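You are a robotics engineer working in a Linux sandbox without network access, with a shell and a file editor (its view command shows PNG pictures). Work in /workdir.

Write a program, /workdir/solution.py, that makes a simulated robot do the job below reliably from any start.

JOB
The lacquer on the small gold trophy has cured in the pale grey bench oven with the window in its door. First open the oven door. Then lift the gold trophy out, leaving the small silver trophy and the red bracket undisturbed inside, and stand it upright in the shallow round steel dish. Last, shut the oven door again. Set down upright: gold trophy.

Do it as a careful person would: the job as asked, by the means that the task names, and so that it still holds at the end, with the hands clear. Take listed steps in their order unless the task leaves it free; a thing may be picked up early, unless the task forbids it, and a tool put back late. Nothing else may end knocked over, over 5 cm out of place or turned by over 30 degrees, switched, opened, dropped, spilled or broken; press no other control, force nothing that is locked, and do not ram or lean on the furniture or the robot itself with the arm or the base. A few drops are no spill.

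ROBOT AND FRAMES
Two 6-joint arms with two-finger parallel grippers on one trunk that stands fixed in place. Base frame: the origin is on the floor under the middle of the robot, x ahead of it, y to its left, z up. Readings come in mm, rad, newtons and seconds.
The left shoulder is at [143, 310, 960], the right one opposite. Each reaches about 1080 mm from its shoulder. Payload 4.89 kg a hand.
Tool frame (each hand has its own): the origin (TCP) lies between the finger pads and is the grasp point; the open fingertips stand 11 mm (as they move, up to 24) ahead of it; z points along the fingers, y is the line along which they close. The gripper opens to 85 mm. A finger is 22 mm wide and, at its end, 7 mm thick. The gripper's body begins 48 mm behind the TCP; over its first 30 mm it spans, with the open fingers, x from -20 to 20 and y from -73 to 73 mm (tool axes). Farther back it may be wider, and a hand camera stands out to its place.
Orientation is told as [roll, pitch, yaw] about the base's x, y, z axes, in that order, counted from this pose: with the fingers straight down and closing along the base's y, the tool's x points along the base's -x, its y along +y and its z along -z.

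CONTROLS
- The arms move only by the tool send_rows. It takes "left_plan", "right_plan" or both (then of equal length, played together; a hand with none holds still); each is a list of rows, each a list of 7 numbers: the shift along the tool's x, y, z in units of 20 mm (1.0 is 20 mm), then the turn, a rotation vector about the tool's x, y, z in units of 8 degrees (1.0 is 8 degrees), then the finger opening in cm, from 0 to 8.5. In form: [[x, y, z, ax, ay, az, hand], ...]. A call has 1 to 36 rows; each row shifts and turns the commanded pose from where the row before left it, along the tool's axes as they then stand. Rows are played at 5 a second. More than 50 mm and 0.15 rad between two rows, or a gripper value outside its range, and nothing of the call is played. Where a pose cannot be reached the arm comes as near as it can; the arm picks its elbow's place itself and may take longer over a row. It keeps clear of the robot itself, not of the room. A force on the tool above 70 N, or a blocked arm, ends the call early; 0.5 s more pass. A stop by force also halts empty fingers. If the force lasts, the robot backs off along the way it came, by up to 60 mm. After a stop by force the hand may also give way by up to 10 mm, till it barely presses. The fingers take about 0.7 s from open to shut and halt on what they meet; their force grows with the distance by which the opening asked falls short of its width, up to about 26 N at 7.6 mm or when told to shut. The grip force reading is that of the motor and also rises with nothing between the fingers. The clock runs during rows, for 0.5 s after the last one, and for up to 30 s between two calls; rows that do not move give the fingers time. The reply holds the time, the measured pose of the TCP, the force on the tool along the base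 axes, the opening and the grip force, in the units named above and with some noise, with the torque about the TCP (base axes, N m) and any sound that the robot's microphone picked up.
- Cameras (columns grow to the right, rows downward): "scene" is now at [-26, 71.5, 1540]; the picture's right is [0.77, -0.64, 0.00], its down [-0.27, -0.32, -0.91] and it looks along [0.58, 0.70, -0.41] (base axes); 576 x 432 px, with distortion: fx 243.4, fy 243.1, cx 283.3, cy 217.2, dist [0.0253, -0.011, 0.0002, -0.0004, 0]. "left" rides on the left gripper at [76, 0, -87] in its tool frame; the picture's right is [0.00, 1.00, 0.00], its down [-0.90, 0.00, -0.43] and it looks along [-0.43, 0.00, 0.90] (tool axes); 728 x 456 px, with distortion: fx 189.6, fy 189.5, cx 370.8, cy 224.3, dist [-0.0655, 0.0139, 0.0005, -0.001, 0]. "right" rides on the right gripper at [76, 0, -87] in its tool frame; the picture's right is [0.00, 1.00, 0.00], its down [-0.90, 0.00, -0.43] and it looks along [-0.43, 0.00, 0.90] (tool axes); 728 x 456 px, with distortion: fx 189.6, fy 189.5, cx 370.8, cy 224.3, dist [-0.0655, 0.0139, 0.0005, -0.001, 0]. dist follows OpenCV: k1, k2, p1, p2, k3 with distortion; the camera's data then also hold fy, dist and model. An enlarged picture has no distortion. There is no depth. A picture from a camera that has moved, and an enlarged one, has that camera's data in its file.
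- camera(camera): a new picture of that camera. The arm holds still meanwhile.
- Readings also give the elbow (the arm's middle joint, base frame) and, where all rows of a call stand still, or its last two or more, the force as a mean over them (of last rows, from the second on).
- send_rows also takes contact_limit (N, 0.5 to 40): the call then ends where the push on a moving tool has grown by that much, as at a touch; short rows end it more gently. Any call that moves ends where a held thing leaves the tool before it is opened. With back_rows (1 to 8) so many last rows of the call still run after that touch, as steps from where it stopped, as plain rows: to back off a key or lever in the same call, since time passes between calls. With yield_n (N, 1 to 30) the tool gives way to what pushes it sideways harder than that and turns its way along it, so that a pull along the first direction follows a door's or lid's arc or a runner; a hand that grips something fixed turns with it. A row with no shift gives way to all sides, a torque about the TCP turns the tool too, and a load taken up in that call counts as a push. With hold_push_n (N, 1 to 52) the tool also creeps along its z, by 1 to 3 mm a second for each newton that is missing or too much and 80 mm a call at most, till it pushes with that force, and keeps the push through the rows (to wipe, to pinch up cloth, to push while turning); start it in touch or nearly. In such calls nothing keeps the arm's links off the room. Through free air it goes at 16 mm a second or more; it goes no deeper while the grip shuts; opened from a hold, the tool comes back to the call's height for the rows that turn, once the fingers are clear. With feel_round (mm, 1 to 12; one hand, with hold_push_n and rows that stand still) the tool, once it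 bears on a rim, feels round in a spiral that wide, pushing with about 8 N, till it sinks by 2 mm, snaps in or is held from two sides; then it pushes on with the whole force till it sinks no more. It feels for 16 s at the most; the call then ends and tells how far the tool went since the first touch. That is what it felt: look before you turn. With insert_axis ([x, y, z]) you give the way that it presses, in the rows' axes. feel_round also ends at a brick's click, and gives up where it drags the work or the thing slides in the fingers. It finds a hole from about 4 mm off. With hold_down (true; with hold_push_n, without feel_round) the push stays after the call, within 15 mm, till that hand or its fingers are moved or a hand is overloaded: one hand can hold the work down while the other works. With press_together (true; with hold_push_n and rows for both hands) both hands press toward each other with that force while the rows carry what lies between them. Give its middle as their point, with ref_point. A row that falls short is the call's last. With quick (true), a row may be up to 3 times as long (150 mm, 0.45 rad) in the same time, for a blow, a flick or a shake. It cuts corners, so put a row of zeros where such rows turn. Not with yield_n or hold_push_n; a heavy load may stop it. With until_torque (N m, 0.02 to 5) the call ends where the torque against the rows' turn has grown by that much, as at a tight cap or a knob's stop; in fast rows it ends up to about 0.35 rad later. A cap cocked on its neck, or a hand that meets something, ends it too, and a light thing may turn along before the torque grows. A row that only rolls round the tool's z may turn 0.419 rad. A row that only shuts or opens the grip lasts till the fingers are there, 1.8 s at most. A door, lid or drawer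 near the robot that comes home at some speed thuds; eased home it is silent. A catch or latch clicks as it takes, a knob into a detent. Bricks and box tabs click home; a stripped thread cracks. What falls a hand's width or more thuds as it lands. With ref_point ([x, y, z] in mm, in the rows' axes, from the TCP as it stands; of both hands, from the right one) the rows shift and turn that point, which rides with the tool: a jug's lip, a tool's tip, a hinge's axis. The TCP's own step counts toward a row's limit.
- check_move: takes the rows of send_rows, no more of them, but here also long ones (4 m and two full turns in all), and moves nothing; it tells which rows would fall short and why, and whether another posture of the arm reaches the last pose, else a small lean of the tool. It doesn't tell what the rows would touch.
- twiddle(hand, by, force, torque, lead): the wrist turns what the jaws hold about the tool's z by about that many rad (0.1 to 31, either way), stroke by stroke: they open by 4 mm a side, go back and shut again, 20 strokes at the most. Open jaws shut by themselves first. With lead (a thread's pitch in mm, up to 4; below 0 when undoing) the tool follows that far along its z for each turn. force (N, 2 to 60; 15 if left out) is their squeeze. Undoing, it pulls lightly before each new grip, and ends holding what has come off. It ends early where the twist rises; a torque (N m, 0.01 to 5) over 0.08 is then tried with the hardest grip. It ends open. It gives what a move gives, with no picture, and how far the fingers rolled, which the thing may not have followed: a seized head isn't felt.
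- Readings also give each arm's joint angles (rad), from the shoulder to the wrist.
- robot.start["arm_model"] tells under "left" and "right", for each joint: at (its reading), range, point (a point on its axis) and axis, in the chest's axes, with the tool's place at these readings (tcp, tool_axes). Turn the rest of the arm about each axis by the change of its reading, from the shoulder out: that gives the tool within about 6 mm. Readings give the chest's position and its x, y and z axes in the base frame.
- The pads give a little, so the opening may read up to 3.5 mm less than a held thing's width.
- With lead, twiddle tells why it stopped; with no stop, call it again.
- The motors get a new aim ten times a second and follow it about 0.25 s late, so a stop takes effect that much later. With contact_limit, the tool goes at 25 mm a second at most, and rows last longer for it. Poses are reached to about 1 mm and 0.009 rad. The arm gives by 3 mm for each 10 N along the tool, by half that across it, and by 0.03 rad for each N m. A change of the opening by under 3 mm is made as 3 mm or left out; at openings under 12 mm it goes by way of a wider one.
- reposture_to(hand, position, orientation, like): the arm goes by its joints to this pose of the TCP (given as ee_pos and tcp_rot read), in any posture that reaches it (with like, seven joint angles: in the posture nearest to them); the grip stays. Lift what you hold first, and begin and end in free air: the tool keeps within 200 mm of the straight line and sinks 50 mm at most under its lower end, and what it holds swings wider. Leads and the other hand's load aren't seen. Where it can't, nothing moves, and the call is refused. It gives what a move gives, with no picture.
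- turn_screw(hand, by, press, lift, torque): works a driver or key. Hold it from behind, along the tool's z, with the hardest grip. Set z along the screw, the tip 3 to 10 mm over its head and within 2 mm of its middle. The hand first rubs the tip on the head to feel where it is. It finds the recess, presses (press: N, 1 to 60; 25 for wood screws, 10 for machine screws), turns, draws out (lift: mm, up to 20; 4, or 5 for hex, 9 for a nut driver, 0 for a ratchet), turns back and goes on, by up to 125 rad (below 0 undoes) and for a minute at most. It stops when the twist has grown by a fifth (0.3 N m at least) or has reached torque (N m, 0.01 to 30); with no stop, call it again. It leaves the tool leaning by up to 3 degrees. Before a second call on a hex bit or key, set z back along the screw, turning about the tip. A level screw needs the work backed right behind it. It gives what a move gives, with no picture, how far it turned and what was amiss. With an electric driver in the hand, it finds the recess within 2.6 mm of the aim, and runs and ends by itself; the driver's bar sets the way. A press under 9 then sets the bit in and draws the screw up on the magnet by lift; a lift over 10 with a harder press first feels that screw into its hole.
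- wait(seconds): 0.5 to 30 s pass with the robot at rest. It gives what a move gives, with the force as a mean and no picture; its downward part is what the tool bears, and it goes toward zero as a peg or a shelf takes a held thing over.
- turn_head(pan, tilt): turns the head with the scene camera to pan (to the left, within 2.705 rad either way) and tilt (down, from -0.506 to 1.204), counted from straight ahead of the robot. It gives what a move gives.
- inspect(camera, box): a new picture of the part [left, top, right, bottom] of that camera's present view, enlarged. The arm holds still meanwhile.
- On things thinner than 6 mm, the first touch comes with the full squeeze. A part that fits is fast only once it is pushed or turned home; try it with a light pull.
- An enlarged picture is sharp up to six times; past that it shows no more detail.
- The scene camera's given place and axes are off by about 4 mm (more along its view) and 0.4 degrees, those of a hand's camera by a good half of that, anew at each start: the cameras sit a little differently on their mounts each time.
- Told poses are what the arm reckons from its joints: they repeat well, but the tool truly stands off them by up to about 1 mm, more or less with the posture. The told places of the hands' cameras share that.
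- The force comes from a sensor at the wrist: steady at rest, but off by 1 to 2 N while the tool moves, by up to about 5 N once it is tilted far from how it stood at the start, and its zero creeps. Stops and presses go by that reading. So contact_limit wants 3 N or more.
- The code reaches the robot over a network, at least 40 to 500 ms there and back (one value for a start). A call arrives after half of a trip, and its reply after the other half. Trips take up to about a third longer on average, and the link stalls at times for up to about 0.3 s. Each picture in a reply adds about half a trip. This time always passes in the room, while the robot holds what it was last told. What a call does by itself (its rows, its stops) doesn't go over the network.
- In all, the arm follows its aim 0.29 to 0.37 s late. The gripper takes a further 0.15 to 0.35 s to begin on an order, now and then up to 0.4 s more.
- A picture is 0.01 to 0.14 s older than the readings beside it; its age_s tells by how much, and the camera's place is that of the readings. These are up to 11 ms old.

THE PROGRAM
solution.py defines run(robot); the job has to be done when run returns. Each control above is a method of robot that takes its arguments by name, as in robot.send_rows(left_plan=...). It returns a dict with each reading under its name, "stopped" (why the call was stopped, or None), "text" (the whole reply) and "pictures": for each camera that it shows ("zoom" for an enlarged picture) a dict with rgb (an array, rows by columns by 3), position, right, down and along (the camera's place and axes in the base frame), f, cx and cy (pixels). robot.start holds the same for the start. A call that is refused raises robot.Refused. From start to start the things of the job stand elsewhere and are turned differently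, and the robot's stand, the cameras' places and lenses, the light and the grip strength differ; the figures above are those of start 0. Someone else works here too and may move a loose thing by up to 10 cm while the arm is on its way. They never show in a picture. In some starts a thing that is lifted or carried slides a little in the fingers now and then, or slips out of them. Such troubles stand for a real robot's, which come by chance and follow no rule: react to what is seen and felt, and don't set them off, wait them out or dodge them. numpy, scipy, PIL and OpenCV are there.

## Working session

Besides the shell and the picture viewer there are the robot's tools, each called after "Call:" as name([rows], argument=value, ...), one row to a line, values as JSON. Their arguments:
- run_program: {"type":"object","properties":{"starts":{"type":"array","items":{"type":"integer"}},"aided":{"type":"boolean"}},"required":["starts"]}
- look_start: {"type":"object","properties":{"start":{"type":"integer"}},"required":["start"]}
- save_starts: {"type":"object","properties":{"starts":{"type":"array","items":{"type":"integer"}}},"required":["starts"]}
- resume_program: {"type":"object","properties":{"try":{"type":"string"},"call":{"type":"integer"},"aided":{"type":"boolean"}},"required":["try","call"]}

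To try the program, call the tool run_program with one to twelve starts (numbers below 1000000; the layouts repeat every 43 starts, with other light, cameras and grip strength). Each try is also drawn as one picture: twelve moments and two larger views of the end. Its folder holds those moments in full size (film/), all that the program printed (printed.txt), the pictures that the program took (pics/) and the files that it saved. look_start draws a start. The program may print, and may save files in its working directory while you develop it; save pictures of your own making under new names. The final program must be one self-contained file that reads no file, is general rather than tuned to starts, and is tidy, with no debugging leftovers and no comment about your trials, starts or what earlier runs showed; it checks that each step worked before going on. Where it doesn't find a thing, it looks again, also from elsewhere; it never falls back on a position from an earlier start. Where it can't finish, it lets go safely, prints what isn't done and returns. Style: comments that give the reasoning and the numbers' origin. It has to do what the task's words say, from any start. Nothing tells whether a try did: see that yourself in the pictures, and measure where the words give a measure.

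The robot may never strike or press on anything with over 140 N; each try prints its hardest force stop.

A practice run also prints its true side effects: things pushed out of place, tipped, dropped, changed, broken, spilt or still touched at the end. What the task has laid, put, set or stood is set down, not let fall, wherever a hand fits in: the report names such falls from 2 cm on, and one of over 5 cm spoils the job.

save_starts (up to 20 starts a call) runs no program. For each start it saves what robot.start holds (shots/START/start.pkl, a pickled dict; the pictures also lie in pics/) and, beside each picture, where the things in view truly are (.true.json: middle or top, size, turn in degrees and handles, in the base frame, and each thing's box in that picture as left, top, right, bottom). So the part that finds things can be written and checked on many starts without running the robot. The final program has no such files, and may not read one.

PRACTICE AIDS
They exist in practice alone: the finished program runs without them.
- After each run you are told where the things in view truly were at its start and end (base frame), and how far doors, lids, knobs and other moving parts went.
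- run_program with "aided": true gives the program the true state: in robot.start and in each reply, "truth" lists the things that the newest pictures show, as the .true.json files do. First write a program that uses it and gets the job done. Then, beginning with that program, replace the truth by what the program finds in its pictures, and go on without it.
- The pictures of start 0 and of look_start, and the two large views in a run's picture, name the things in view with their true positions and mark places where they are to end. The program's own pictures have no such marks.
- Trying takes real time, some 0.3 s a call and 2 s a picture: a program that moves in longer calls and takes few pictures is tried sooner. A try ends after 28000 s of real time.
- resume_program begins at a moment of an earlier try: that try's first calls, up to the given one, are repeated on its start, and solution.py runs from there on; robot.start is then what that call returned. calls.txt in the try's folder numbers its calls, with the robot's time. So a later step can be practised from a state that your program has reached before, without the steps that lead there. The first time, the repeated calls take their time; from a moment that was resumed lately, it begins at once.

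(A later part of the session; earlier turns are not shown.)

```bash
cd /workdir; cat dev/src/3_plan.py
```

```text
# ---------------------------------------------------------------------------
# Paths.  A path is an array of poses; gaps is a function as Room.gaps of poses.
# ---------------------------------------------------------------------------

POSE_SCALE = np.array([1, 1, 1, 220, 220, 140.0])  # how far a turn by 1 rad moves the hand's parts
LEAST_ROOM = 0.3  # no path is taken that has less


def lengths(steps):
    return np.linalg.norm(steps * POSE_SCALE, axis=-1)


def straight(start, goal, step):
    return np.linspace(start, goal, int(lengths(goal - start) / step) + 2)


def respace(path, steps):
    """The same path with its poses apart by about steps, given for each old pose."""
    steps = np.broadcast_to(steps, len(path))
    count = np.r_[0, np.cumsum(lengths(np.diff(path, axis=0)) * (1 / steps[1:] + 1 / steps[:-1]) / 2)]
    marks = np.linspace(0, count[-1], int(count[-1]) + 3)
    return np.array([np.interp(marks, count, column) for column in path.T]).T


def stretches(path, marked):
    """Cut a path where marked, given for each step, changes.  Yields the steps' ends and their mark."""
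    for steps in np.split(np.arange(len(marked)), np.flatnonzero(np.diff(marked)) + 1):
        yield path[steps + 1], marked[steps[0]]


def free_steps(gaps, lines, floor):
    """How many poses of each line have at least floor of room, counted from its beginning."""
    free = gaps(lines.reshape(-1, 6)).min(1).reshape(lines.shape[:2]) >= floor
    return np.cumprod(free, axis=1).sum(1)


def least_room(gaps, path):
    return gaps(respace(path, 3.0)).min()


def is_free(gaps, start, goal, floor):
    line = straight(start, goal, 8)
    return all(gaps(poses).min() >= floor for poses in (line[::6], line))  # a coarse test settles most


def explore(gaps, start, goal, floor, rounds, freedom=1):
    """A rough path with at least floor of room, from two random trees, or None.

    freedom: 1 or 0 for each part of a pose, as the trees may change it or not.
    """
    def branch(tree, node):
        return [] if node < 0 else branch(tree, parents[tree][node]) + [nodes[tree][node]]

    nodes, parents, tried = [start[None], goal[None]], [[-1], [-1]], set()
    margin = np.array([250, 250, 200, 0.7, 0.5, 0.5])
    low, high = np.minimum(start, goal) - margin, np.maximum(start, goal) + margin
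    for turn in range(rounds):
        tree = turn % 2
        own, other = nodes[tree], nodes[1 - tree]
        index = cKDTree(own * POSE_SCALE)
        apart, nearest = index.query(other[-300:] * POSE_SCALE)
        pairs = np.c_[nearest, np.arange(len(other))[-300:]][np.argsort(apart), ::1 - 2 * tree]
        for a, b in [pair for pair in map(tuple, pairs) if pair not in tried][:3]:
            tried.add((a, b))
            if is_free(gaps, nodes[0][a], nodes[1][b], floor):
                return np.array(branch(0, a) + branch(1, b)[::-1])
        # Aims lie anywhere, or near the tree, where a narrow way is found sooner.
        near = own[RANDOM.integers(len(own), size=100)]
        aims = np.r_[RANDOM.uniform(low, high, (30, 6)), near + RANDOM.normal(0, 40, near.shape) / POSE_SCALE]
        roots = index.query(aims * POSE_SCALE)[1]
        steps = (aims - own[roots]) * freedom
        steps *= (RANDOM.uniform(2, 12, len(aims)) / lengths(steps))[:, None]
        lines = own[roots, None] + np.arange(1, 6)[:, None] * steps[:, None]
        reached = free_steps(gaps, lines, floor)
        grown = np.flatnonzero(reached)
        nodes[tree] = np.r_[own, lines[grown, reached[grown] - 1]]
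        parents[tree] += list(roots[grown])
    return None


def shorten(gaps, path, floor):
    """Leave out the corners that a straight line can skip."""
    kept = [0]
    while kept[-1] < len(path) - 1:
        ends = range(len(path) - 1, kept[-1] + 1, -1)
        kept.append(next((k for k in ends if is_free(gaps, path[kept[-1]], path[k], floor)), kept[-1] + 1))
    return path[kept]


def relax(gaps, path, rounds):
    """Pull a path taut while all that is near pushes it away (Newton's method).

    The push grows with the fourth power of nearness: in the open the path keeps
    some 40 mm off, and in a narrow place it takes the middle.
    """
    def nearness(gap):
        """The cost of a gap with its slope and bend; inside a thing it goes on as a parabola."""
        distance, depth = np.maximum(gap, 0) + 6, np.maximum(-gap, 0)
        cost = 0.08 * (40 / distance) ** 4
        slope, bend = -4 * cost / distance, 20 * cost / distance ** 2
        return cost - slope * depth + bend * depth ** 2 / 2, slope - bend * depth, bend

    def energy(path):
        return (lengths(np.diff(path, axis=0)) ** 2 / spans).sum() / 2 + shares @ nearness(gaps(path[1:-1]))[0].sum(1)

    path = respace(path, 10.0)
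    most = 2 * len(path) + 20
    for _ in range(rounds):
        path = respace(path, np.clip(gaps(path).min(1), 7, 30))
        inner, count = path[1:-1], len(path) - 2
        if count > most:  # it is caught in something and only gets longer
            break
        steps = np.diff(path, axis=0) * POSE_SCALE
        spans = np.linalg.norm(steps, axis=1) + 1e-6
        shares = (spans[1:] + spans[:-1]) / 2
        nudges = np.r_[np.zeros((1, 6)), np.diag(0.5 / POSE_SCALE)]
        probed = gaps((inner + nudges[:, None]).reshape(-1, 6)).reshape(7, count, -1)
        slopes = np.clip((probed[1:] - probed[0]) / 0.5, -8, 8)  # a joint's angle may jump
        _, push, stiffness = (term * shares[:, None] for term in nearness(probed[0]))
        headings = steps / spans[:, None]
        gradient = np.einsum("inm,nm->ni", slopes, push) + headings[:-1] - headings[1:]
        blocks = np.einsum("inm,jnm,nm->nij", slopes, slopes, stiffness)
        along = headings[:-1] + headings[1:]  # poses must not slide along the path, past a narrow place
        blocks += along[:, :, None] * along[:, None] * (1 + 10 * np.einsum("nii->n", blocks))[:, None, None]
        pull = np.repeat(1 / spans, 6)
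        bands = [pull[6:] + pull[:-6] + 1e-4, -pull[6:-6], -pull[6:-6]]
        hessian = sparse.block_diag(blocks) + sparse.diags(bands, [0, 6, -6], (6 * count,) * 2)
        shift = -spsolve(hessian.tocsc(), gradient.ravel()).reshape(count, 6)
        shift *= np.minimum(1, 30 / (np.linalg.norm(shift, axis=1, keepdims=True) + 1e-9))
        shift = np.pad(shift / POSE_SCALE, ((1, 1), (0, 0)))
        better = min((path + size * shift for size in (1.5, 0.6, 0.2, 0.05, 0)), key=energy)
        path, moved = better, lengths(better - path).max()
        if moved < 0.1:
            break
    return path


def find_path(gaps, start, goal, hint=None, level=False):
    """A smooth path with much room, its poses the closer the less room they have; or None.

    hint: a path that led nearly from start to goal before.  level: first seek
    ways round things, on which the hand neither tilts nor rises.
    """
    def rough_paths():
        if hint is not None:
            yield np.r_[[start], hint[1:-1], [goal]]
        # Searching among slightly shrunken obstacles widens the narrow ways; relax restores the room.
        searches = [(floor, 60, (1, 1, 0, 1, 0, 0)) for floor in (4, 0, -4) if level]
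        for floor, *effort in searches + [(8, 60), (0, 100), (-4, 200), (-7, 200), (-4, 300)]:
            floor = min(floor, ends - 4)
            rough = explore(gaps, start, goal, floor, *effort)
            if rough is not None:
                yield shorten(gaps, rough, floor)

    ends = gaps(np.array([start, goal])).min()
    best, best_room = None, min(LEAST_ROOM, ends - 1)
    for rough in rough_paths():
        path = relax(gaps, rough, rounds=50)
        room = least_room(gaps, path)
        if room > best_room:
            best, best_room = path, room
        if room > min(0.6 * ends, ends - 1, 7):
            break
    return None if best is None else respace(best, np.clip(1.2 * gaps(best).min(1), 5, 30))


def evolve(merit, low, high, first=600, rounds=14):
    """The best values between low and high for merit, and their merit."""
    low, high = np.array(low, float), np.array(high, float)
    values = RANDOM.uniform(low, high, (first, len(low)))
    merits = merit(values)
    for spread in np.geomspace(0.12, 0.004, rounds):
        best = np.argsort(-merits)[:14]
        values, merits = values[best], merits[best]
        # Differences between good values lead along the narrow valleys.
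        a, b, c = values[RANDOM.integers(len(values), size=(3, 140))]
        young = a + RANDOM.normal(0, 0.6, (140, 1)) * (b - c) + RANDOM.normal(0, spread, a.shape) * (high - low)
        young = np.clip(young, low, high)
        values, merits = np.r_[values, young], np.r_[merits, merit(young)]
    return values[merits.argmax()], merits.max()


def comfort(room):
    """What so much room is worth: much at first, little beyond a finger's width."""
    return np.where(room > 0, -30 / (np.abs(room) + 2), -15 + 7.5 * room)


def strain(gaps, path):
    """How much comfort the narrowest 90 mm of a path lack."""
    rooms = np.sort(gaps(respace(path, 3.0)).min(1))[:30]
    return np.maximum(comfort(9) - comfort(rooms), 0).mean()


# ---------------------------------------------------------------------------
# Taking the gold trophy and putting it down
# ---------------------------------------------------------------------------

POSTURES = [Posture(hand, back, over) for back in (False, True) for hand in SIDE for over in (True, False)]
FORWARD_POSTURES = POSTURES[:4]
WAYS = [(posture, flipped) for posture in POSTURES for flipped in (False, True)]  # to come at a thing
FORWARD_WAYS = WAYS[:8]
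GRIP_WIDTH = 40.0  # about where the fingers stand on the trophy
LEAST_GRIP = 12.0  # any narrower, they do not have it
LET_GO_WIDTH = 54.0  # a little wider than its rim

# The angles are those of a pose, in the trophy's own frame.  height: above its
# foot, where the tool's axis meets the trophy's.  short: how far the TCP stays
# short of that point.  opening: of the fingers on the way in.  skew: by how much
# the closing fingers have to swing a lying trophy round on its support.
Grasp = namedtuple("Grasp", "posture yaw pitch roll height short opening skew", defaults=[0.0])

# place: the trophy as it is to be put down.  way_in: from the arm's home to the
# grasp.  way_out: from just above the grasp to just above the place.
Plan = namedtuple("Plan", "grasp place way_in way_out merit")


def home_pose(posture):
    position, axes, _ = forward(posture.hand, home_joints(posture))
    return poses_of(posture, position[None], axes[None])[0]


def grasp_poses(room, grasp, trophy):
    """The poses in which a grasp holds a trophy; the fields of grasp may be arrays."""
    yaw, pitch, roll, height, short, _, skew = np.reshape(np.broadcast_arrays(*grasp[1:]), (7, -1))
    own = tool_axes(grasp.posture, np.c_[np.zeros((len(yaw), 3)), yaw, pitch, roll])
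    axes = Rotation.from_rotvec(np.outer(room.yaw + skew, UP)).as_matrix() @ trophy.axes @ own
    position = room.to_base(trophy.foot + height[:, None] * trophy.axis) - short[:, None] * axes[..., 2]
    return np.c_[position, room.yaw + yaw, pitch, roll] if trophy.stands else poses_of(grasp.posture, position, axes)


def in_hand(grasp):
    """The feet and axes of held trophies in the tool's frame; the fields of grasp may be arrays."""
    pitch, roll, height, short = np.reshape(np.broadcast_arrays(*grasp[2:6]), (4, -1))
    axes = tool_axes(grasp.posture, np.c_[np.zeros((len(pitch), 4)), pitch, roll])[:, 2]
    return short[:, None] * UP - height[:, None] * axes, axes


def load_of(grasp):
    """The held trophy as balls in the tool's frame."""
    held = Trophy(*(part[0] for part in in_hand(grasp)))
    return np.c_[held.foot + TROPHY_BALLS[:, :3] @ held.axes.T, TROPHY_BALLS[:, 3]]


def insecurity(grasp, stands):
    """What speaks against a grasp, in the units of comfort.

    The pads should cover the cone well and close square to it.  They are 22 mm
    wide and end 21 mm beyond the TCP.  A standing trophy hangs best from high
    up; a lying one is taken deep and near its centre of weight, or it would swing.
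    """
    tilt = np.abs(grasp.roll - np.pi * np.round(grasp.roll / np.pi))
    upper_pad = grasp.height + RIM_RADIUS * np.sin(tilt)
    balance = np.maximum(78 - grasp.height, 0) / 45 if stands else (grasp.height - 60) / 14
    return ((np.maximum(grasp.short - 3, 0) / (12 if stands else 6)) ** 3 + (tilt / 0.14) ** 2
            + (np.maximum(upper_pad - 92, 0) / 12) ** 4 + balance ** 2 + (grasp.skew / 0.2) ** 2)


def best_grasp(room, posture, flipped, place=None):
    """The best grasp of the gold trophy in a posture, and its merit.

    flipped: the camera is on the side away from the wrist.  With a place, the
    same hold must be able to put the trophy there.
    """
    emptied = replace(room, gold=None)

    def merit(values):
        grasp = Grasp(posture, *values.T[:7])
        poses = grasp_poses(room, grasp, room.gold)
        worth = comfort(np.minimum(room.clearance(posture, poses, grasp.opening),
                                   emptied.clearance(posture, poses, GRIP_WIDTH)))
        if place is not None:
            there = grasp_poses(room, grasp._replace(yaw=values[:, 7], skew=0), place)
            worth += comfort(emptied.clearance(posture, there, LET_GO_WIDTH + 6))
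        return worth - insecurity(grasp, room.gold.stands)

    (up, down), skew = (-0.45, 0.8) if room.gold.stands else (-1.3, 1.3), 0.6 * room.gold.lies
    found = [evolve(merit, [-1.35, up, roll - 0.3, 25, -4, GRIP_WIDTH, -skew, -1.4],
                    [1.35, down, roll + 0.3, 110, 34, 85, skew, 1.4])
             for roll in ((np.pi, -np.pi) if flipped else (0,))]
    values, worth = max(found, key=lambda pair: pair[1])
    return Grasp(posture, *values[:7]), worth


def set_down_pose(room, grasp, place):
    """The pose with the most room in which this hold puts the trophy in a place, and that room.

    Only where there is no room otherwise it is tilted by 3 degrees, from which it rights itself.
    """
    yaws, tilts = grid(np.arange(-1.5, 1.5, 0.03), [0, -0.05, 0.05]).T
    poses = grasp_poses(room, grasp._replace(yaw=yaws, pitch=grasp.pitch + tilts, skew=0), place)
    rooms = replace(room, gold=None).clearance(grasp.posture, poses, LET_GO_WIDTH)
    best = np.argmax(np.where(tilts, np.minimum(rooms - 8, 0), np.minimum(rooms, 30)) - 2 * np.abs(yaws))
    return poses[best], rooms[best]


def free_places(room):
    """Where the gold trophy could be put down for a while, the handiest first.

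    One that stands in the oven may go nearer to the shelf's front.  One that has fallen may be
    laid down again with its cup toward the robot, from where a hand can best tip it upright.
    """
    spots = grid([-70], range(-560, -100, 90), [0])
    places = [Trophy(spot) for spot in spots]
    if not room.gold.stands:
        places += [Trophy(resting(spot, axis, TROPHY_HEIGHT / 2), axis)
                   for spot in spots for axis in leaning(np.pi + np.array([0, 0.9, -0.9]), LYING_TILT)]
    elif room.gold.on_shelf:
        places += [Trophy(foot) for foot in grid(range(60, 230, 20), range(-290, -60, 20), [SHELF])]
    above = np.array([[place.foot + height * place.axis + 25 * UP for height in (20, 60, 80)] for place in places])
    free = replace(room, gold=None).distance(room.to_base(above)).min(1)
    ease = [min(gap, 60) - (0.25 * place.foot[0] if place.on_shelf else 30) for gap, place in zip(free, places)]
    return [places[k] for k in np.argsort(ease)[::-1] if free[k] > 36]


def resting_places(room, grasp, least):
    """Places that this hold can reach and from which a grasp of more than least merit leads to the dish.

    Each comes with how far it falls short of a good one.
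    """
    tested, poor = [room.gold], []
    for place in free_places(room):
        if any(np.linalg.norm(place.foot - other.foot) < 45 for other in tested):
            continue
        room_there = set_down_pose(room, grasp, place)[1]
        if room_there > 3:
            tested.append(place)
            onward = max(best_grasp(replace(room, gold=place), *way, Trophy(room.dish))[1] for way in FORWARD_WAYS)
            shortfall = good_merit(place) - 2 - comfort(room_there) - onward
            if shortfall < 0:
                yield place, 0
            elif onward > least:
                poor.append((place, shortfall))
    yield from sorted(poor, key=lambda pair: pair[1])


def good_merit(trophy):
    """A grasp that has this merit is taken at once.  Fingertips that take a fallen trophy are always near the bench."""
    return -5 if trophy.stands else -9


def grasp_options(room, detour):
    """Ways to move the trophy, best first: a grasp, its merit, and the places to which it could bring it."""
    def searched(way, place):
        found = best_grasp(room, *way, place)
        if -60 < found[1] < good + 1:  # near the limit it pays to search longer
            found = max([found] + [best_grasp(room, *way, place) for _ in range(3)], key=lambda pair: pair[1])
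        return found

    def usable(options):
        for grasp, merit, direct in sorted(options, key=lambda option: -option[1]):
            if room.clearance(grasp.posture, grasp_poses(room, grasp, room.gold), grasp.opening)[0] > LEAST_ROOM:
                if not direct:
                    yield grasp, merit, resting_places(room, grasp, least)
                elif set_down_pose(room, grasp, dish)[1] > 3:
                    yield grasp, merit, [(dish, 0)]

    dish, good = Trophy(room.dish), good_merit(room.gold)
    options = [(*searched(way, dish), True) for way in FORWARD_WAYS if not detour]
    yield from usable([option for option in options if option[1] > good])
    options = [option for option in options if option[1] <= good]
    # Taking it twice is slower and gives more chances to go wrong, so it must gain something.
    least = max([-20] + [merit + 2 for _, merit, _ in options])
    for way in WAYS:
        grasp, merit = searched(way, None)
        options.append((grasp, merit + good + 2 - 0.7 * grasp.posture.back, False))
    yield from usable(options)


def carry_gaps(room, grasp):
    """Gaps for a hand that holds the trophy.

    Some more, which never close, keep the trophy upright, low over shelf or bench and
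    away from the bench's edge.  If it slips then, it does not fall far, and on its foot.
    A fall matters most in the oven, so there a tilt or a height is as bad as a 3 mm gap.
    """
    emptied, load, (_, (axis,)) = replace(room, gold=None), load_of(grasp), in_hand(grasp)
    (front, right, _), (_, left, _) = SHELF_BOX

    def ample(gap):  # the heights of shelf and dish are well known, so all beyond 3 mm counts threefold
        return np.maximum(gap, 3 * gap - 6)

    def gaps(poses):
        axes = tool_axes(grasp.posture, poses)
        centres, radii = poses[:, None, :3] + load[:, :3] @ axes.transpose(0, 2, 1), load[:, 3]
        x, y, z = np.moveaxis(room.to_oven(centres), -1, 0)
        to_room = replace(emptied, dish=None).distance(centres, with_shelf=False) - radii
        to_shelf = corner_distance(front - x - radii, np.maximum(right - y, y - left) - radii, ample(z - radii - SHELF))
        to_dish = ample(dish_distance((x, y, z), room.dish) - radii)
        over_shelf, inside = (np.clip((x.mean(1) - front - k) / 30, 0, 1) * (y.mean(1) > right) for k in (-25, 5))
        height = ((z - radii).min(1) - SHELF * over_shelf) * (1 + over_shelf)
        inward, lean = x.mean(1) - BENCH_EDGE, (axes @ axis)[:, :2]
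        urges = np.c_[1.0 - height / 130, 1.8 - height / 18, inward / 80 - 0.6, 0.9 + np.c_[lean, -lean] / 0.07]
        least = 10 - 7 * inside[:, None] * room.gold.stands
        return np.c_[emptied.gaps(grasp.posture, poses, GRIP_WIDTH), np.minimum.reduce([to_room, to_shelf, to_dish]),
                     least + 10 * np.exp(np.minimum(urges, 3))]

    return gaps


def raised(room, grasp, pose, on_shelf):
    """A pose that holds the trophy clear of its support: by a little in the oven, else above the dish's rim."""
    rise = 8 if on_shelf else DISH_HEIGHT + 5
    above, gaps = pose + [0, 0, rise, 0, 0, 0], carry_gaps(room, grasp)
    if gaps(above[None]).min() > 9:
        return above
    scope = np.r_[[0.6 * rise] * 3, [0.02] * 3]
    return above + evolve(lambda shifts: np.minimum(gaps(above + shifts).min(1), 9) - 0.1 * lengths(shifts),
                          -scope, scope, 100, 5)[0]


def plans(room, grasp, merit, places):
    """Plans to bring the gold trophy with this grasp to one of these places."""
    gaps_in, gaps_out = partial(room.gaps, grasp.posture, opening=grasp.opening), carry_gaps(room, grasp)
    pose = grasp_poses(room, grasp, room.gold)[0]
    lifted = raised(room, grasp, pose, room.gold.on_shelf)
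    way_in = find_path(gaps_in, home_pose(grasp.posture), pose)
    if way_in is None or gaps_out(lifted[None]).min() < LEAST_ROOM:
        return
    merit, depth = merit - strain(gaps_in, way_in) / 2, -np.inf
    for place, shortfall in islice((pair for pair in places if pair[0].foot[0] > depth), 6):
        hover = raised(room, grasp, set_down_pose(room, grasp, place)[0], place.on_shelf)
        way_out = find_path(gaps_out, lifted, hover, level=room.gold.stands and room.gold.on_shelf)
        if way_out is not None:
            lack = 2 * strain(gaps_out, way_out)  # a laden hand has more to lose
            yield Plan(grasp, place, way_in, way_out, merit - shortfall - lack)
            if lack < 2:
                return
        if room.gold.on_shelf:  # what was in the way may not be for a place farther in
            depth = place.foot[0] + 30


def plan_fetch(room, detour=False):
    """The best plan to bring the gold trophy to the dish, or a step nearer to that; None if there is none.

    detour: it must go to another place first.
    """
    best, good = None, good_merit(room.gold)
    for _ in range(2):  # the search is a random one, so it may do better a second time
        for grasp, merit, places in grasp_options(room, detour):
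            if best and merit < best.merit + 0.5:
                break
            for plan in plans(room, grasp, merit, places):
                best = plan if best is None or plan.merit > best.merit else best
            if best and best.merit > good - 1:
                return best
        if best and best.merit > good - 7:
            break
    return best


def lookout(room, posture, eye, target, roll, opening):
    """A roomy pose that has the hand's camera near eye with target in its view, or None."""
    def poses(changes):
        eyes = room.to_base(eye + changes[:, :3])
        ahead = room.to_base(target) - eyes
        angles = np.c_[np.arctan2(ahead[:, 1], ahead[:, 0]), np.arctan2(-ahead[:, 2], np.hypot(*ahead.T[:2])),
                       np.full(len(eyes), roll)] + changes[:, 3:]
        return np.c_[eyes - tool_axes(posture, np.c_[eyes, angles]) @ CAMERA_PLACE, angles]

    def merit(changes):
        return np.minimum(room.clearance(posture, poses(changes), opening), 35) - 0.1 * lengths(changes)

    freedom = np.array([120, 120, 70, 0.35, 0.35, 0.6])
    pose = poses(evolve(merit, -freedom, freedom, 300, 6)[0][None])
    return pose[0] if room.clearance(posture, pose, opening)[0] > 15 else None


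# ---------------------------------------------------------------------------
# The door
# ---------------------------------------------------------------------------

HANDLE_OPENING = 30.0  # 10 mm on each side of the bar, and a finger still fits between bar and door
HANDLE_MIDDLE = 182.0

# poses: where the hand holds the bar at each of the door's angles.
Swing = namedtuple("Swing", "posture angles poses merit")


def swing_for(room, posture, pitch, angles):
    """The best way for one hand to hold the bar over these angles, as far as it can.

    The round bar turns freely in the pads, so the hand's yaw is free at each
    angle; dynamic programming picks the smooth course with the most room.
    """
    yaws = room.yaw + np.arange(-2.6, 1.3, 0.06)
    poses = np.zeros((len(angles), len(yaws), 6))
    poses[..., :3] = room.to_base([turn_z(-angle) @ HANDLE + HANDLE_MIDDLE * UP for angle in angles])[:, None]
    poses[..., 3], poses[..., 4] = yaws, pitch
    swinging = replace(room, door=np.repeat(angles, len(yaws)), handle_held=True)
    rooms = swinging.clearance(posture, poses.reshape(-1, 6), HANDLE_OPENING).reshape(poses.shape[:2])
    worth = np.where(rooms > 3, comfort(rooms) - pitch, -np.inf)  # a level hand pulls best
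    jump = np.abs(np.subtract.outer(np.arange(len(yaws)), np.arange(len(yaws))))
    toll = np.where(jump <= 2, 0.15 * jump ** 2, np.inf)
    total, links = worth[0], []
    for row in worth[1:]:
        options = total - toll
        if not np.isfinite(options.max(1) + row).any():
            break
        links.append(options.argmax(1))
        total = options.max(1) + row
    if not np.isfinite(total).any():
        return Swing(posture, angles[:0], poses[:0, 0], -np.inf)
    course = [total.argmax()]
    for link in links[::-1]:
        course.insert(0, link[course[0]])
    poses = poses[range(len(course)), course]
    for _ in range(3):  # round off the steps from yaw to yaw
        poses[1:-1, 3] = (poses[:-2, 3] + 2 * poses[1:-1, 3] + poses[2:, 3]) / 4
    return Swing(posture, angles[:len(course)], poses, total.max() / len(course))


def swings(room, goal):
    """The ways to swing the door toward the angle goal, the farthest and roomiest first."""
    angles = np.linspace(room.door, goal, int(abs(goal - room.door) / 0.04) + 2)
    found = [swing_for(room, posture, pitch, angles)
             for posture in FORWARD_POSTURES for pitch in (0.0, 0.3, 0.6, 0.9)]
    # A change of posture takes a little time, so the arm's first one wins a tie.
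    return sorted((swing for swing in found if len(swing.angles) > 1),
                  key=lambda swing: -0.3 * len(swing.angles) - swing.merit + 0.3 * swing.posture.over)


def in_sweep(middle, radius, door):
    """Whether the door meets a round thing on the bench between shut and this angle."""
    along, _, _ = turn_z(door) @ middle
    return middle[0] < 27 and along > -radius and np.hypot(*middle[:2]) < DOOR_WIDTH + radius


# ---------------------------------------------------------------------------
# The dish, where it stands in the door's way
# ---------------------------------------------------------------------------

# Two spread fingertips keep the round dish between them as they push, so that it
# neither strays nor turns.  They touch its rim 47 mm short of its middle, and the
# side of a finger that does so is some 5 mm ahead of the fingertip's middle.
PUSH_OPENING, PUSH_STANDOFF = 80.0, 52.0

# start: a pose just short of the dish.  end: the pose in which it has been pushed.
Push = namedtuple("Push", "posture start end merit")


def push_for(room, posture, shift):
    """The roomiest way for one hand to push the dish by shift, given in the oven's frame."""
    shift = turn_z(room.yaw) @ shift
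    heading, cleared = np.arctan2(shift[1], shift[0]), replace(room, dish=None, gold=None)

    def poses(angles, short, share):
        yaw, pitch, _ = angles.T
        tips = room.to_base(room.dish * (1, 1, 0)) + share * shift - (PUSH_STANDOFF + short) * leaning(yaw, np.pi / 2)
        tips[:, 2] += 8 + 11 * np.cos(pitch)  # a finger is 22 mm wide; its lower corner stays 8 mm above the bench
        return np.c_[tips - finger_tip(PUSH_OPENING) * leaning(yaw, np.pi / 2 + pitch), angles]

    def merit(angles):
        gaps = [room.gaps(posture, poses(angles, 21, 0), PUSH_OPENING)]
        gaps += [cleared.gaps(posture, poses(angles, 0, share), PUSH_OPENING) for share in np.linspace(0, 1, 5)]
        gaps = np.min(gaps, axis=0)
        gaps[:, :FINGER_BALLS] *= 4  # the fingers are meant to be near bench and dish
        return comfort(gaps.min(1)) - 4 * (angles[:, 0] - heading) ** 2

    found = [evolve(merit, [heading - 0.4, 0.5, roll - 0.02], [heading + 0.4, 1.4, roll + 0.02], 100, 4)
             for roll in (0, np.pi, -np.pi)]
    angles, worth = max(found, key=lambda pair: pair[1])
    return Push(posture, poses(angles[None], 21, 0)[0], poses(angles[None], 0, 1)[0], worth)


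def plan_push(room, shift):
    """The best push for which there is room and a way to its start, or None."""
    pushes = sorted((push_for(room, posture, shift) for posture in FORWARD_POSTURES), key=lambda push: -push.merit)
    for push in pushes:
        gaps = partial(room.gaps, push.posture, opening=PUSH_OPENING)
        if push.merit > -6 and find_path(gaps, home_pose(push.posture), push.start) is not None:
            return push
    return None
```

```bash
cd /workdir; ls -t runs | head -50 | tr '\n' ' '; echo; cat dev/src/2_room.py
```

```text
061_start111 060_start111 059_start119 059_start122 059_start127 059_start128 059_start124 059_start126 059_start121 059_start120 059_start125 059_start123 058_start108 058_start111 058_start110 058_start115 058_start116 058_start118 058_start114 058_start113 058_start112 058_start109 058_start117 057_start101 057_start105 057_start106 057_start107 057_start104 057_start103 057_start102 057_start100 057_start98 057_start99 057_start97 056_start90 056_start96 056_start86 056_start91 056_start88 056_start92 056_start89 056_start94 056_start93 056_start95 056_start87 055_start1061 055_start1056 055_start1054 055_start1055 055_start1057 
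# ---------------------------------------------------------------------------
# Shapes.  The robot is a set of balls [x, y, z, radius]; the room is a distance
# field.  From the first wrist joint on, the robot's outline was gauged by touch
# and holds to about 2 mm; the bulky elbow has a margin for its corners.
# ---------------------------------------------------------------------------

CAMERA_PLACE = np.array([76.0, 0.0, -87.0])  # of a hand's camera, in the tool's frame


def balls(centres, radius):
    return np.c_[np.reshape(centres, (-1, 3)), np.full(np.size(centres) // 3, float(radius))]


def finger_tip(opening):
    """How far the fingertips stand ahead of the TCP."""
    return np.interp(opening, [0, 25, 55, 85], [24, 23, 19, 11])


def hand_balls(opening):
    """Gripper, camera and last wrist joint in the tool's frame."""
    half, tip = opening / 2, finger_tip(opening)
    knuckle = np.array([half + 25, tip - 50])
    heel = np.array([np.interp(opening, [0, 25, 85], [57, 62, 62]), np.interp(opening, [0, 85], [-63, -88])])
    quarter = [(7.5, half + 3.5, tip - 3.5, 4.5), (5.5, half + 5.5, tip - 11, 6),
               (4.5, half + 6.8, tip - 21, 7), (4.5, half + 7, tip - 31, 7),
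               (6, half + 16, tip - 41, 8), (6, *knuckle, 8)]
    quarter += [(6, *(knuckle + share * (heel - knuckle)), 7) for share in (0.33, 0.67, 1)]
    middle = [(0, half + 2, tip - 54, 15), (0, half / 2 + 8, tip / 2 - 62, 17.5), (0, 15, -72, 19.5),
              (0, 26, -90, 19.5), (-41, 5, -96, 13), (-41, 5, -111, 13)]
    return np.vstack([
        [np.multiply(ball, (x, y, 1, 1)) for ball in quarter for x in (1, -1) for y in (1, -1)],
        [np.multiply(ball, (1, y, 1, 1)) for ball in middle for y in (1, -1)],
        balls([(x, y, z) for x, z in ((78, -90), (89, -106), (74, -111)) for y in (5, -5)], 10),
        balls([(44, 0, -112), (60, 0, -106)], 13),
        balls(ring(24, -108, 8), 14), balls([(0, 0, z) for z in (-130, -152, -174)], 38.5),
        balls([(0, 0, z) for z in (-200, -228, -256)], 41.5), balls(ring(25, -284, 8), 17)])


HAND_TABLE = np.array([hand_balls(opening) for opening in range(86)])


def arm_balls(links, ahead):
    """Centres and radii of the balls from the shoulder to the second wrist joint."""
    shoulder, elbow, wrist1, wrist2, out, neck = links
    upper = (elbow + (WRIST_OFFSET - WRIST_1) * out - shoulder) / UPPER_ARM
    fore = (wrist1 - elbow) / FOREARM
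    across = np.cross(neck, ahead)
    parts = [(shoulder + 0 * out + k * UP, 82) for k in (0, -80)] + [(shoulder - 120 * out, 86)]
    parts += [(shoulder - 135 * out + k * upper, 62) for k in (110, 160, 210, 260, 310)]
    parts += [(shoulder - 122 * out + k * upper, radius) for k, radius in ((50, 86), (372, 104), (408, 104))]
    parts += [(elbow - 16 * out + k * fore, 78) for k in (-15, 30, 78)]
    parts += [(elbow + k * fore, 42) for k in (150, 185, 220, 255)]
    parts += [(wrist1 + 5 * out + k * fore, 60.5) for k in (-63, -28, 7)]
    parts += [(wrist2 + k * out, 40) for k in (30, 60)] + [(wrist2 + k * neck, 41.5) for k in (-14, 16, 46)]
    parts += [(wrist2 - 42 * neck + u * ahead + v * across, 17) for u, v, _ in ring(25, 0, 8)]
    return np.stack([centre for centre, _ in parts], -2), np.array([radius for _, radius in parts], float)


# Samples of those balls, by their index among the hand's and then the arm's.
HAND_SAMPLE = np.r_[0, 3, 20, 23, 32:36, 44, 47, 48, 51]  # fingertips, knuckles, heels, the box under the hand, camera
ARM_SAMPLE = np.r_[65, 69, -11, -15, -17, -19, -22, -24, -29]  # from the flange back to the upper arm
FINGER_BALLS = 16  # so many of the hand's are the fingers' ends
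LONG_BALLS = 21  # so many of the arm's reach up to the first wrist joint


def robot_balls(hand, joints, opening):
    """A whole arm as it stands, in the base frame."""
    position, axes, links = forward(hand, joints)
    on_hand = HAND_TABLE[int(np.clip(opening, 0, 85))]
    return np.r_[np.c_[position + on_hand[:, :3] @ axes.T, on_hand[:, 3]], np.c_[arm_balls(links, axes[:, 2])]]


# The trophies meet the fingers as a plain cone, from the block's corners to the rim.
TROPHY_HEIGHT, FOOT_RADIUS, RIM_RADIUS = 104.0, 17.5, 23.3
TROPHY_BALLS = np.vstack([balls(ring(12, 5, 6), 5.5), balls(ring(17.5, 98, 8), 6.5),
                          [(0, 0, z, FOOT_RADIUS + 0.056 * z) for z in (20, 38, 58, 80)]])
LYING_TILT, LYING_FOOT, LYING_RIM = np.radians(87), 16.3, 21.7  # how that cone lies, with the heights of its ends
DISH_RADIUS, DISH_HEIGHT, DISH_FLOOR, DISH_FLOOR_RADIUS = 62.0, 27.0, 4.0, 39.0
BENCH_TOP, BENCH_EDGE = 900.0, -180.0  # above the floor; before the hinge
SHELF = 96.0
HANDLE = np.array([-35.0, -330.0, 0.0])  # the upright bar, with the door shut
DOOR_WIDTH, DOOR_STOP = 361.0, np.radians(110)

# Boxes (low corner, high corner) in the oven's frame.
DOOR_BOXES = [((0, -360, 18), (24, 0, 330))]
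HANDLE_BOXES = [((-40, -335, 112), (-30, -325, 252)), ((-40, -335, 112), (0, -325, 126)),
                ((-40, -335, 238), (0, -325, 252))]
CASE_BOXES = [((27, -30, 0), (380, 0, 330)), ((26, -510, 0), (380, -330, 330)), ((27, -510, 300), (380, 0, 330))]
SHELF_BOX = ((49, -510, 0), (380, 0, SHELF))  # with all below it
FIXED_BOXES = CASE_BOXES + [
    ((BENCH_EDGE, -3000, -BENCH_TOP), (600, 3000, 0)),  # bench
    ((28, -510, 0), (380, 0, 48)),  # floor
    ((345, -3000, 0), (600, 3000, 2000)), ((220, -200, 330), (380, 0, 400)),  # back and wall; flue
    ((-4, -462, 173), (27, -408, 227)), ((8, -480, 42), (27, -390, 78)),  # dial and buttons, with a margin
    # Keep out of the rest of the bench, where other people's things stand.
    ((50, -3000, 0), (600, -705, 90)), ((120, -3000, 0), (600, -770, 330)), ((-180, -3000, 0), (600, -1010, 170)),
    ((-130, 210, 0), (600, 3000, 30)), ((50, 310, 0), (600, 3000, 260))]

# The robot's own body in the base frame: the trunk with the head as a rod, and the stand.
TRUNK = (np.array([-80.0, 0.0, 300.0]), np.array([-80.0, 0.0, 1560.0]), 150.0)
STAND = ((-400, -540, 0), (170, 540, 855))


class Trophy(namedtuple("Trophy", "foot axis", defaults=[UP])):
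    """The middle of its foot, and the direction from there to its cup."""

    @property
    def stands(self):
        return self.axis[2] == 1

    @property
    def lies(self):
        return np.isclose(self.axis[2], np.cos(LYING_TILT))

    @property
    def play(self):
        """Along and about which axes its support lets it move; one that leans on something may do all."""
        rests = abs(self.axis[2]) == 1 or self.lies
        return np.array([(1, 1, 0), (0, 0, self.lies)]) if rests else np.ones((2, 3))

    @property
    def middle(self):
        return self.foot + TROPHY_HEIGHT / 2 * self.axis

    @property
    def on_shelf(self):
        return self.middle[2] > SHELF

    @property
    def axes(self):
        """Its own frame.  x is the way a hand would come: level if it stands, downward if it lies."""
        ahead = np.array([0.1, 0.0, -1.0])
        ahead = unit(ahead - ahead @ self.axis * self.axis)
        return np.c_[ahead, np.cross(self.axis, ahead), self.axis]


def resting(points, axes, height):
    """The feet of trophies that rest on a flat top, with their axes over these points at this height along them."""
    sine = np.hypot(axes[..., 0], axes[..., 1])
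    rise = np.maximum(LYING_FOOT * sine, LYING_RIM * sine - TROPHY_HEIGHT * axes[..., 2])
    return points - height * axes * (1, 1, 0) + rise[..., None] * UP


def corner_distance(*gaps):
    """Signed distance to a shape that is bounded on its own along each of several axes."""
    outside = sum(np.maximum(gap, 0) ** 2 for gap in gaps)
    return np.sqrt(outside) + np.minimum(np.maximum.reduce(gaps), 0)


def box_distance(points, low, high):
    return corner_distance(*(np.maximum(a - p, p - b) for p, a, b in zip(points, low, high)))


def rod_distance(points, start, end, radius):
    along, offset = end - start, points - start
    share = np.clip(dot(offset, along) / dot(along, along), 0, 1)
    return np.linalg.norm(offset - share[..., None] * along, axis=-1) - radius


def turned(points, origin, angle):
    """Points [x, y, z] as seen from a frame that stands at origin and is turned about z."""
    x, y = points[0] - np.float32(origin[0]), points[1] - np.float32(origin[1])
    c, s = np.float32(np.cos(angle)), np.float32(np.sin(angle))
    return c * x + s * y, c * y - s * x, points[2]


def trophy_distance(points, trophy):
    x, y, z = np.tensordot(np.float32(trophy.axes.T), points - np.float32(trophy.foot)[:, None, None], 1)
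    radius = FOOT_RADIUS + (RIM_RADIUS - FOOT_RADIUS) * np.clip(z / (TROPHY_HEIGHT - 3), 0, 1)
    return corner_distance(np.hypot(x, y) - radius, np.maximum(-z, z - TROPHY_HEIGHT))


def dish_distance(points, floor):
    radius, z = np.hypot(*turned(points, floor, 0)[:2]), points[2]
    to_wall = 0.77 * (DISH_FLOOR_RADIUS - radius) + 0.64 * (z - DISH_FLOOR)  # the wall rises at 50 degrees
    return corner_distance(radius - DISH_RADIUS, np.maximum(z - DISH_HEIGHT, np.minimum(z - DISH_FLOOR, to_wall)))


def ball_distance(points, centres, radii):
    """From points to the nearest of some balls, for each of many poses."""
    squares = dot(points, points)[:, :, None] + dot(centres, centres)[:, None] - 2 * points @ centres.transpose(0, 2, 1)
    return (np.sqrt(np.maximum(squares, 0)) - radii).min(-1)


@dataclass
class Room:
    """What is known of the place.  The things are given in the oven's frame."""
    origin: np.ndarray  # of the oven's frame, in the base frame
    yaw: float
    door: float = 0.0  # how far it is open; may be one angle for each pose tested
    gold: Trophy = None
    silver: Trophy = None
    bracket: np.ndarray = None  # x, y and turn
    dish: np.ndarray = None  # the middle of its floor
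    handle_held: bool = False
    parked: dict = field(default_factory=dict)  # joint angles of the arms as they stand

    def to_base(self, points):
        return self.origin + np.asarray(points, float) @ turn_z(self.yaw).T

    def to_oven(self, points):
        return (np.asarray(points, float) - self.origin) @ turn_z(self.yaw)

    def handle_angle(self, points):
        """The door's angle at which its handle is at these points of the base frame."""
        x, y, _ = self.to_oven(points).T
        return wrap(np.arctan2(HANDLE[1], HANDLE[0]) - np.arctan2(y, x), DOOR_STOP / 2)

    def distance(self, points, with_shelf=True):
        """From points of the base frame, shaped (poses, balls, 3), to the nearest thing."""
        points = np.ascontiguousarray(np.moveaxis(self.to_oven(points), -1, 0), np.float32)
        on_door = turned(points, (0, 0), -np.reshape(self.door, (-1, 1)))
        found = [box_distance(points, *box) for box in FIXED_BOXES + [SHELF_BOX] * with_shelf]
        found += [box_distance(on_door, *box) for box in DOOR_BOXES + HANDLE_BOXES[self.handle_held:]]
        if self.gold is not None:
            found.append(trophy_distance(points, self.gold) + 1.5)  # brushing this one does no harm
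        if self.silver is not None:
            found.append(trophy_distance(points, self.silver))
        if self.bracket is not None:
            local = turned(points, self.bracket, self.bracket[2])
            found.append(box_distance(local, (-40, -20, SHELF), (40, 20, SHELF + 45)))
        if self.dish is not None:
            found.append(dish_distance(points, self.dish))
        return np.minimum.reduce(found)

    def gaps(self, posture, poses, opening):
        """The room that each part of an arm has at each pose, and the pose's slack."""
        _, links, slack = inverse(posture, poses)
        axes = tool_axes(posture, poses)
        hand = HAND_TABLE[np.broadcast_to(np.round(opening).astype(int), len(poses))]
        on_hand = poses[:, None, :3] + hand[..., :3] @ axes.transpose(0, 2, 1)
        on_arm, arm_radii = arm_balls(links, axes[..., 2])
        centres = np.concatenate([on_hand, on_arm], 1)
        radii = np.r_[hand[0, :, 3], arm_radii]
        to_room = self.distance(centres) - radii

        # The robot guards against meeting itself, so a sample of the balls is
        # enough here to keep the plan from running into that guard.
        rods = [TRUNK]
        if OTHER[posture.hand] in self.parked:
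            tcp, _, other = forward(OTHER[posture.hand], self.parked[OTHER[posture.hand]])
            rods += [(other.shoulder - 125 * other.out, other.elbow - 118 * other.out, 90),
                     (other.elbow, other.wrist1, 70), (other.wrist2, other.wrist2 + WRIST_2 * other.neck, 70),
                     (other.wrist2 + WRIST_2 * other.neck, tcp, 90)]
        some = np.r_[HAND_SAMPLE, ARM_SAMPLE]
        to_body = np.minimum.reduce([rod_distance(centres[:, some], *rod) for rod in rods]
                                    + [box_distance(np.moveaxis(centres[:, some], -1, 0), *STAND)]) - radii[some]
        to_arm = ball_distance(on_hand[:, HAND_SAMPLE], on_arm[:, :LONG_BALLS], arm_radii[:LONG_BALLS])
        return np.c_[to_room, to_body - 5, to_arm - radii[HAND_SAMPLE] - 12, slack]

    def clearance(self, posture, poses, opening):
        return self.gaps(posture, poses, opening).min(1)
```

```bash
cd /workdir; for d in runs/*; do n=${d##*start}; l=$((n % 43)); if [ $l = 21 ] || [ $l = 26 ] || [ $l = 36 ]; then echo "== $d (layout $l)"; tail -n 5 $d/printed.txt | cut -c1-220; fi; done; ls runs/057_start107 runs/058_start112
```

```text
== runs/006_start26 (layout 26)
right_elbow: [-88.0, -435.1, 1358.0]
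chest position: [0.0, -0.1, 959.8]
chest axes: [[1.0, 0.0, 0.0], [0.0, 1.0, 0.0], [0.0, 0.0, 1.0]]
head pan, tilt: [-0.187, 0.494]
right at [ 745.5   16.9 1129. ] err [ 0.769 -2.531 -1.   ] ang 0.012 F [2.4, 3.6, -1.6] w 85.2 stop None q [ 0.677  0.857  0.74   0.038 -2.744 -0.014] t 15.8
== runs/015_start26 (layout 26)
== runs/033_start21 (layout 21)
NOT DONE: opening the door and moving the trophy, because no hand can reach the gold trophy without disturbing something.
== runs/038_start26 (layout 26)
NOT DONE: opening the door and moving the trophy, because no hand can reach the gold trophy without disturbing something.
== runs/039_start36 (layout 36)
NOT DONE: standing the gold trophy in the dish, because no hand can reach the gold trophy without disturbing something.
== runs/045_start36 (layout 36)
Looking again: the fingers did not close on the gold trophy.
NOT DONE: standing the gold trophy in the dish, because no hand can reach the gold trophy without disturbing something.
== runs/045_start79 (layout 36)
NOT DONE: standing the gold trophy in the dish, because no hand can reach the gold trophy without disturbing something.
== runs/055_start1053 (layout 21)
Looking again: no hand can reach the gold trophy without disturbing something.
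NOT DONE: standing the gold trophy in the dish, because no hand can reach the gold trophy without disturbing something.
== runs/055_start1058 (layout 26)
Looking again: no hand can reach the gold trophy without disturbing something.
NOT DONE: standing the gold trophy in the dish, because no hand can reach the gold trophy without disturbing something.
== runs/057_start107 (layout 21)
Looking again: no hand can reach the gold trophy without disturbing something.
NOT DONE: standing the gold trophy in the dish, because no hand can reach the gold trophy without disturbing something.
== runs/058_start112 (layout 26)
Looking again: no hand can reach the gold trophy without disturbing something.
NOT DONE: standing the gold trophy in the dish, because no hand can reach the gold trophy without disturbing something.
== runs/059_start122 (layout 36)
Looking again: the gold trophy is no longer where it was.
Looking again: the fingers did not close on the gold trophy.
Looking again: no hand can reach the gold trophy without disturbing something.
NOT DONE: standing the gold trophy in the dish, because no hand can reach the gold trophy without disturbing something.
runs/057_start107:
calls.txt
film
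film.png
pics
printed.txt
solution.py

runs/058_start112:
calls.txt
film
film.png
pics
printed.txt
solution.pytail: cannot open 'runs/015_start26/printed.txt' for reading: No such file or directory
```

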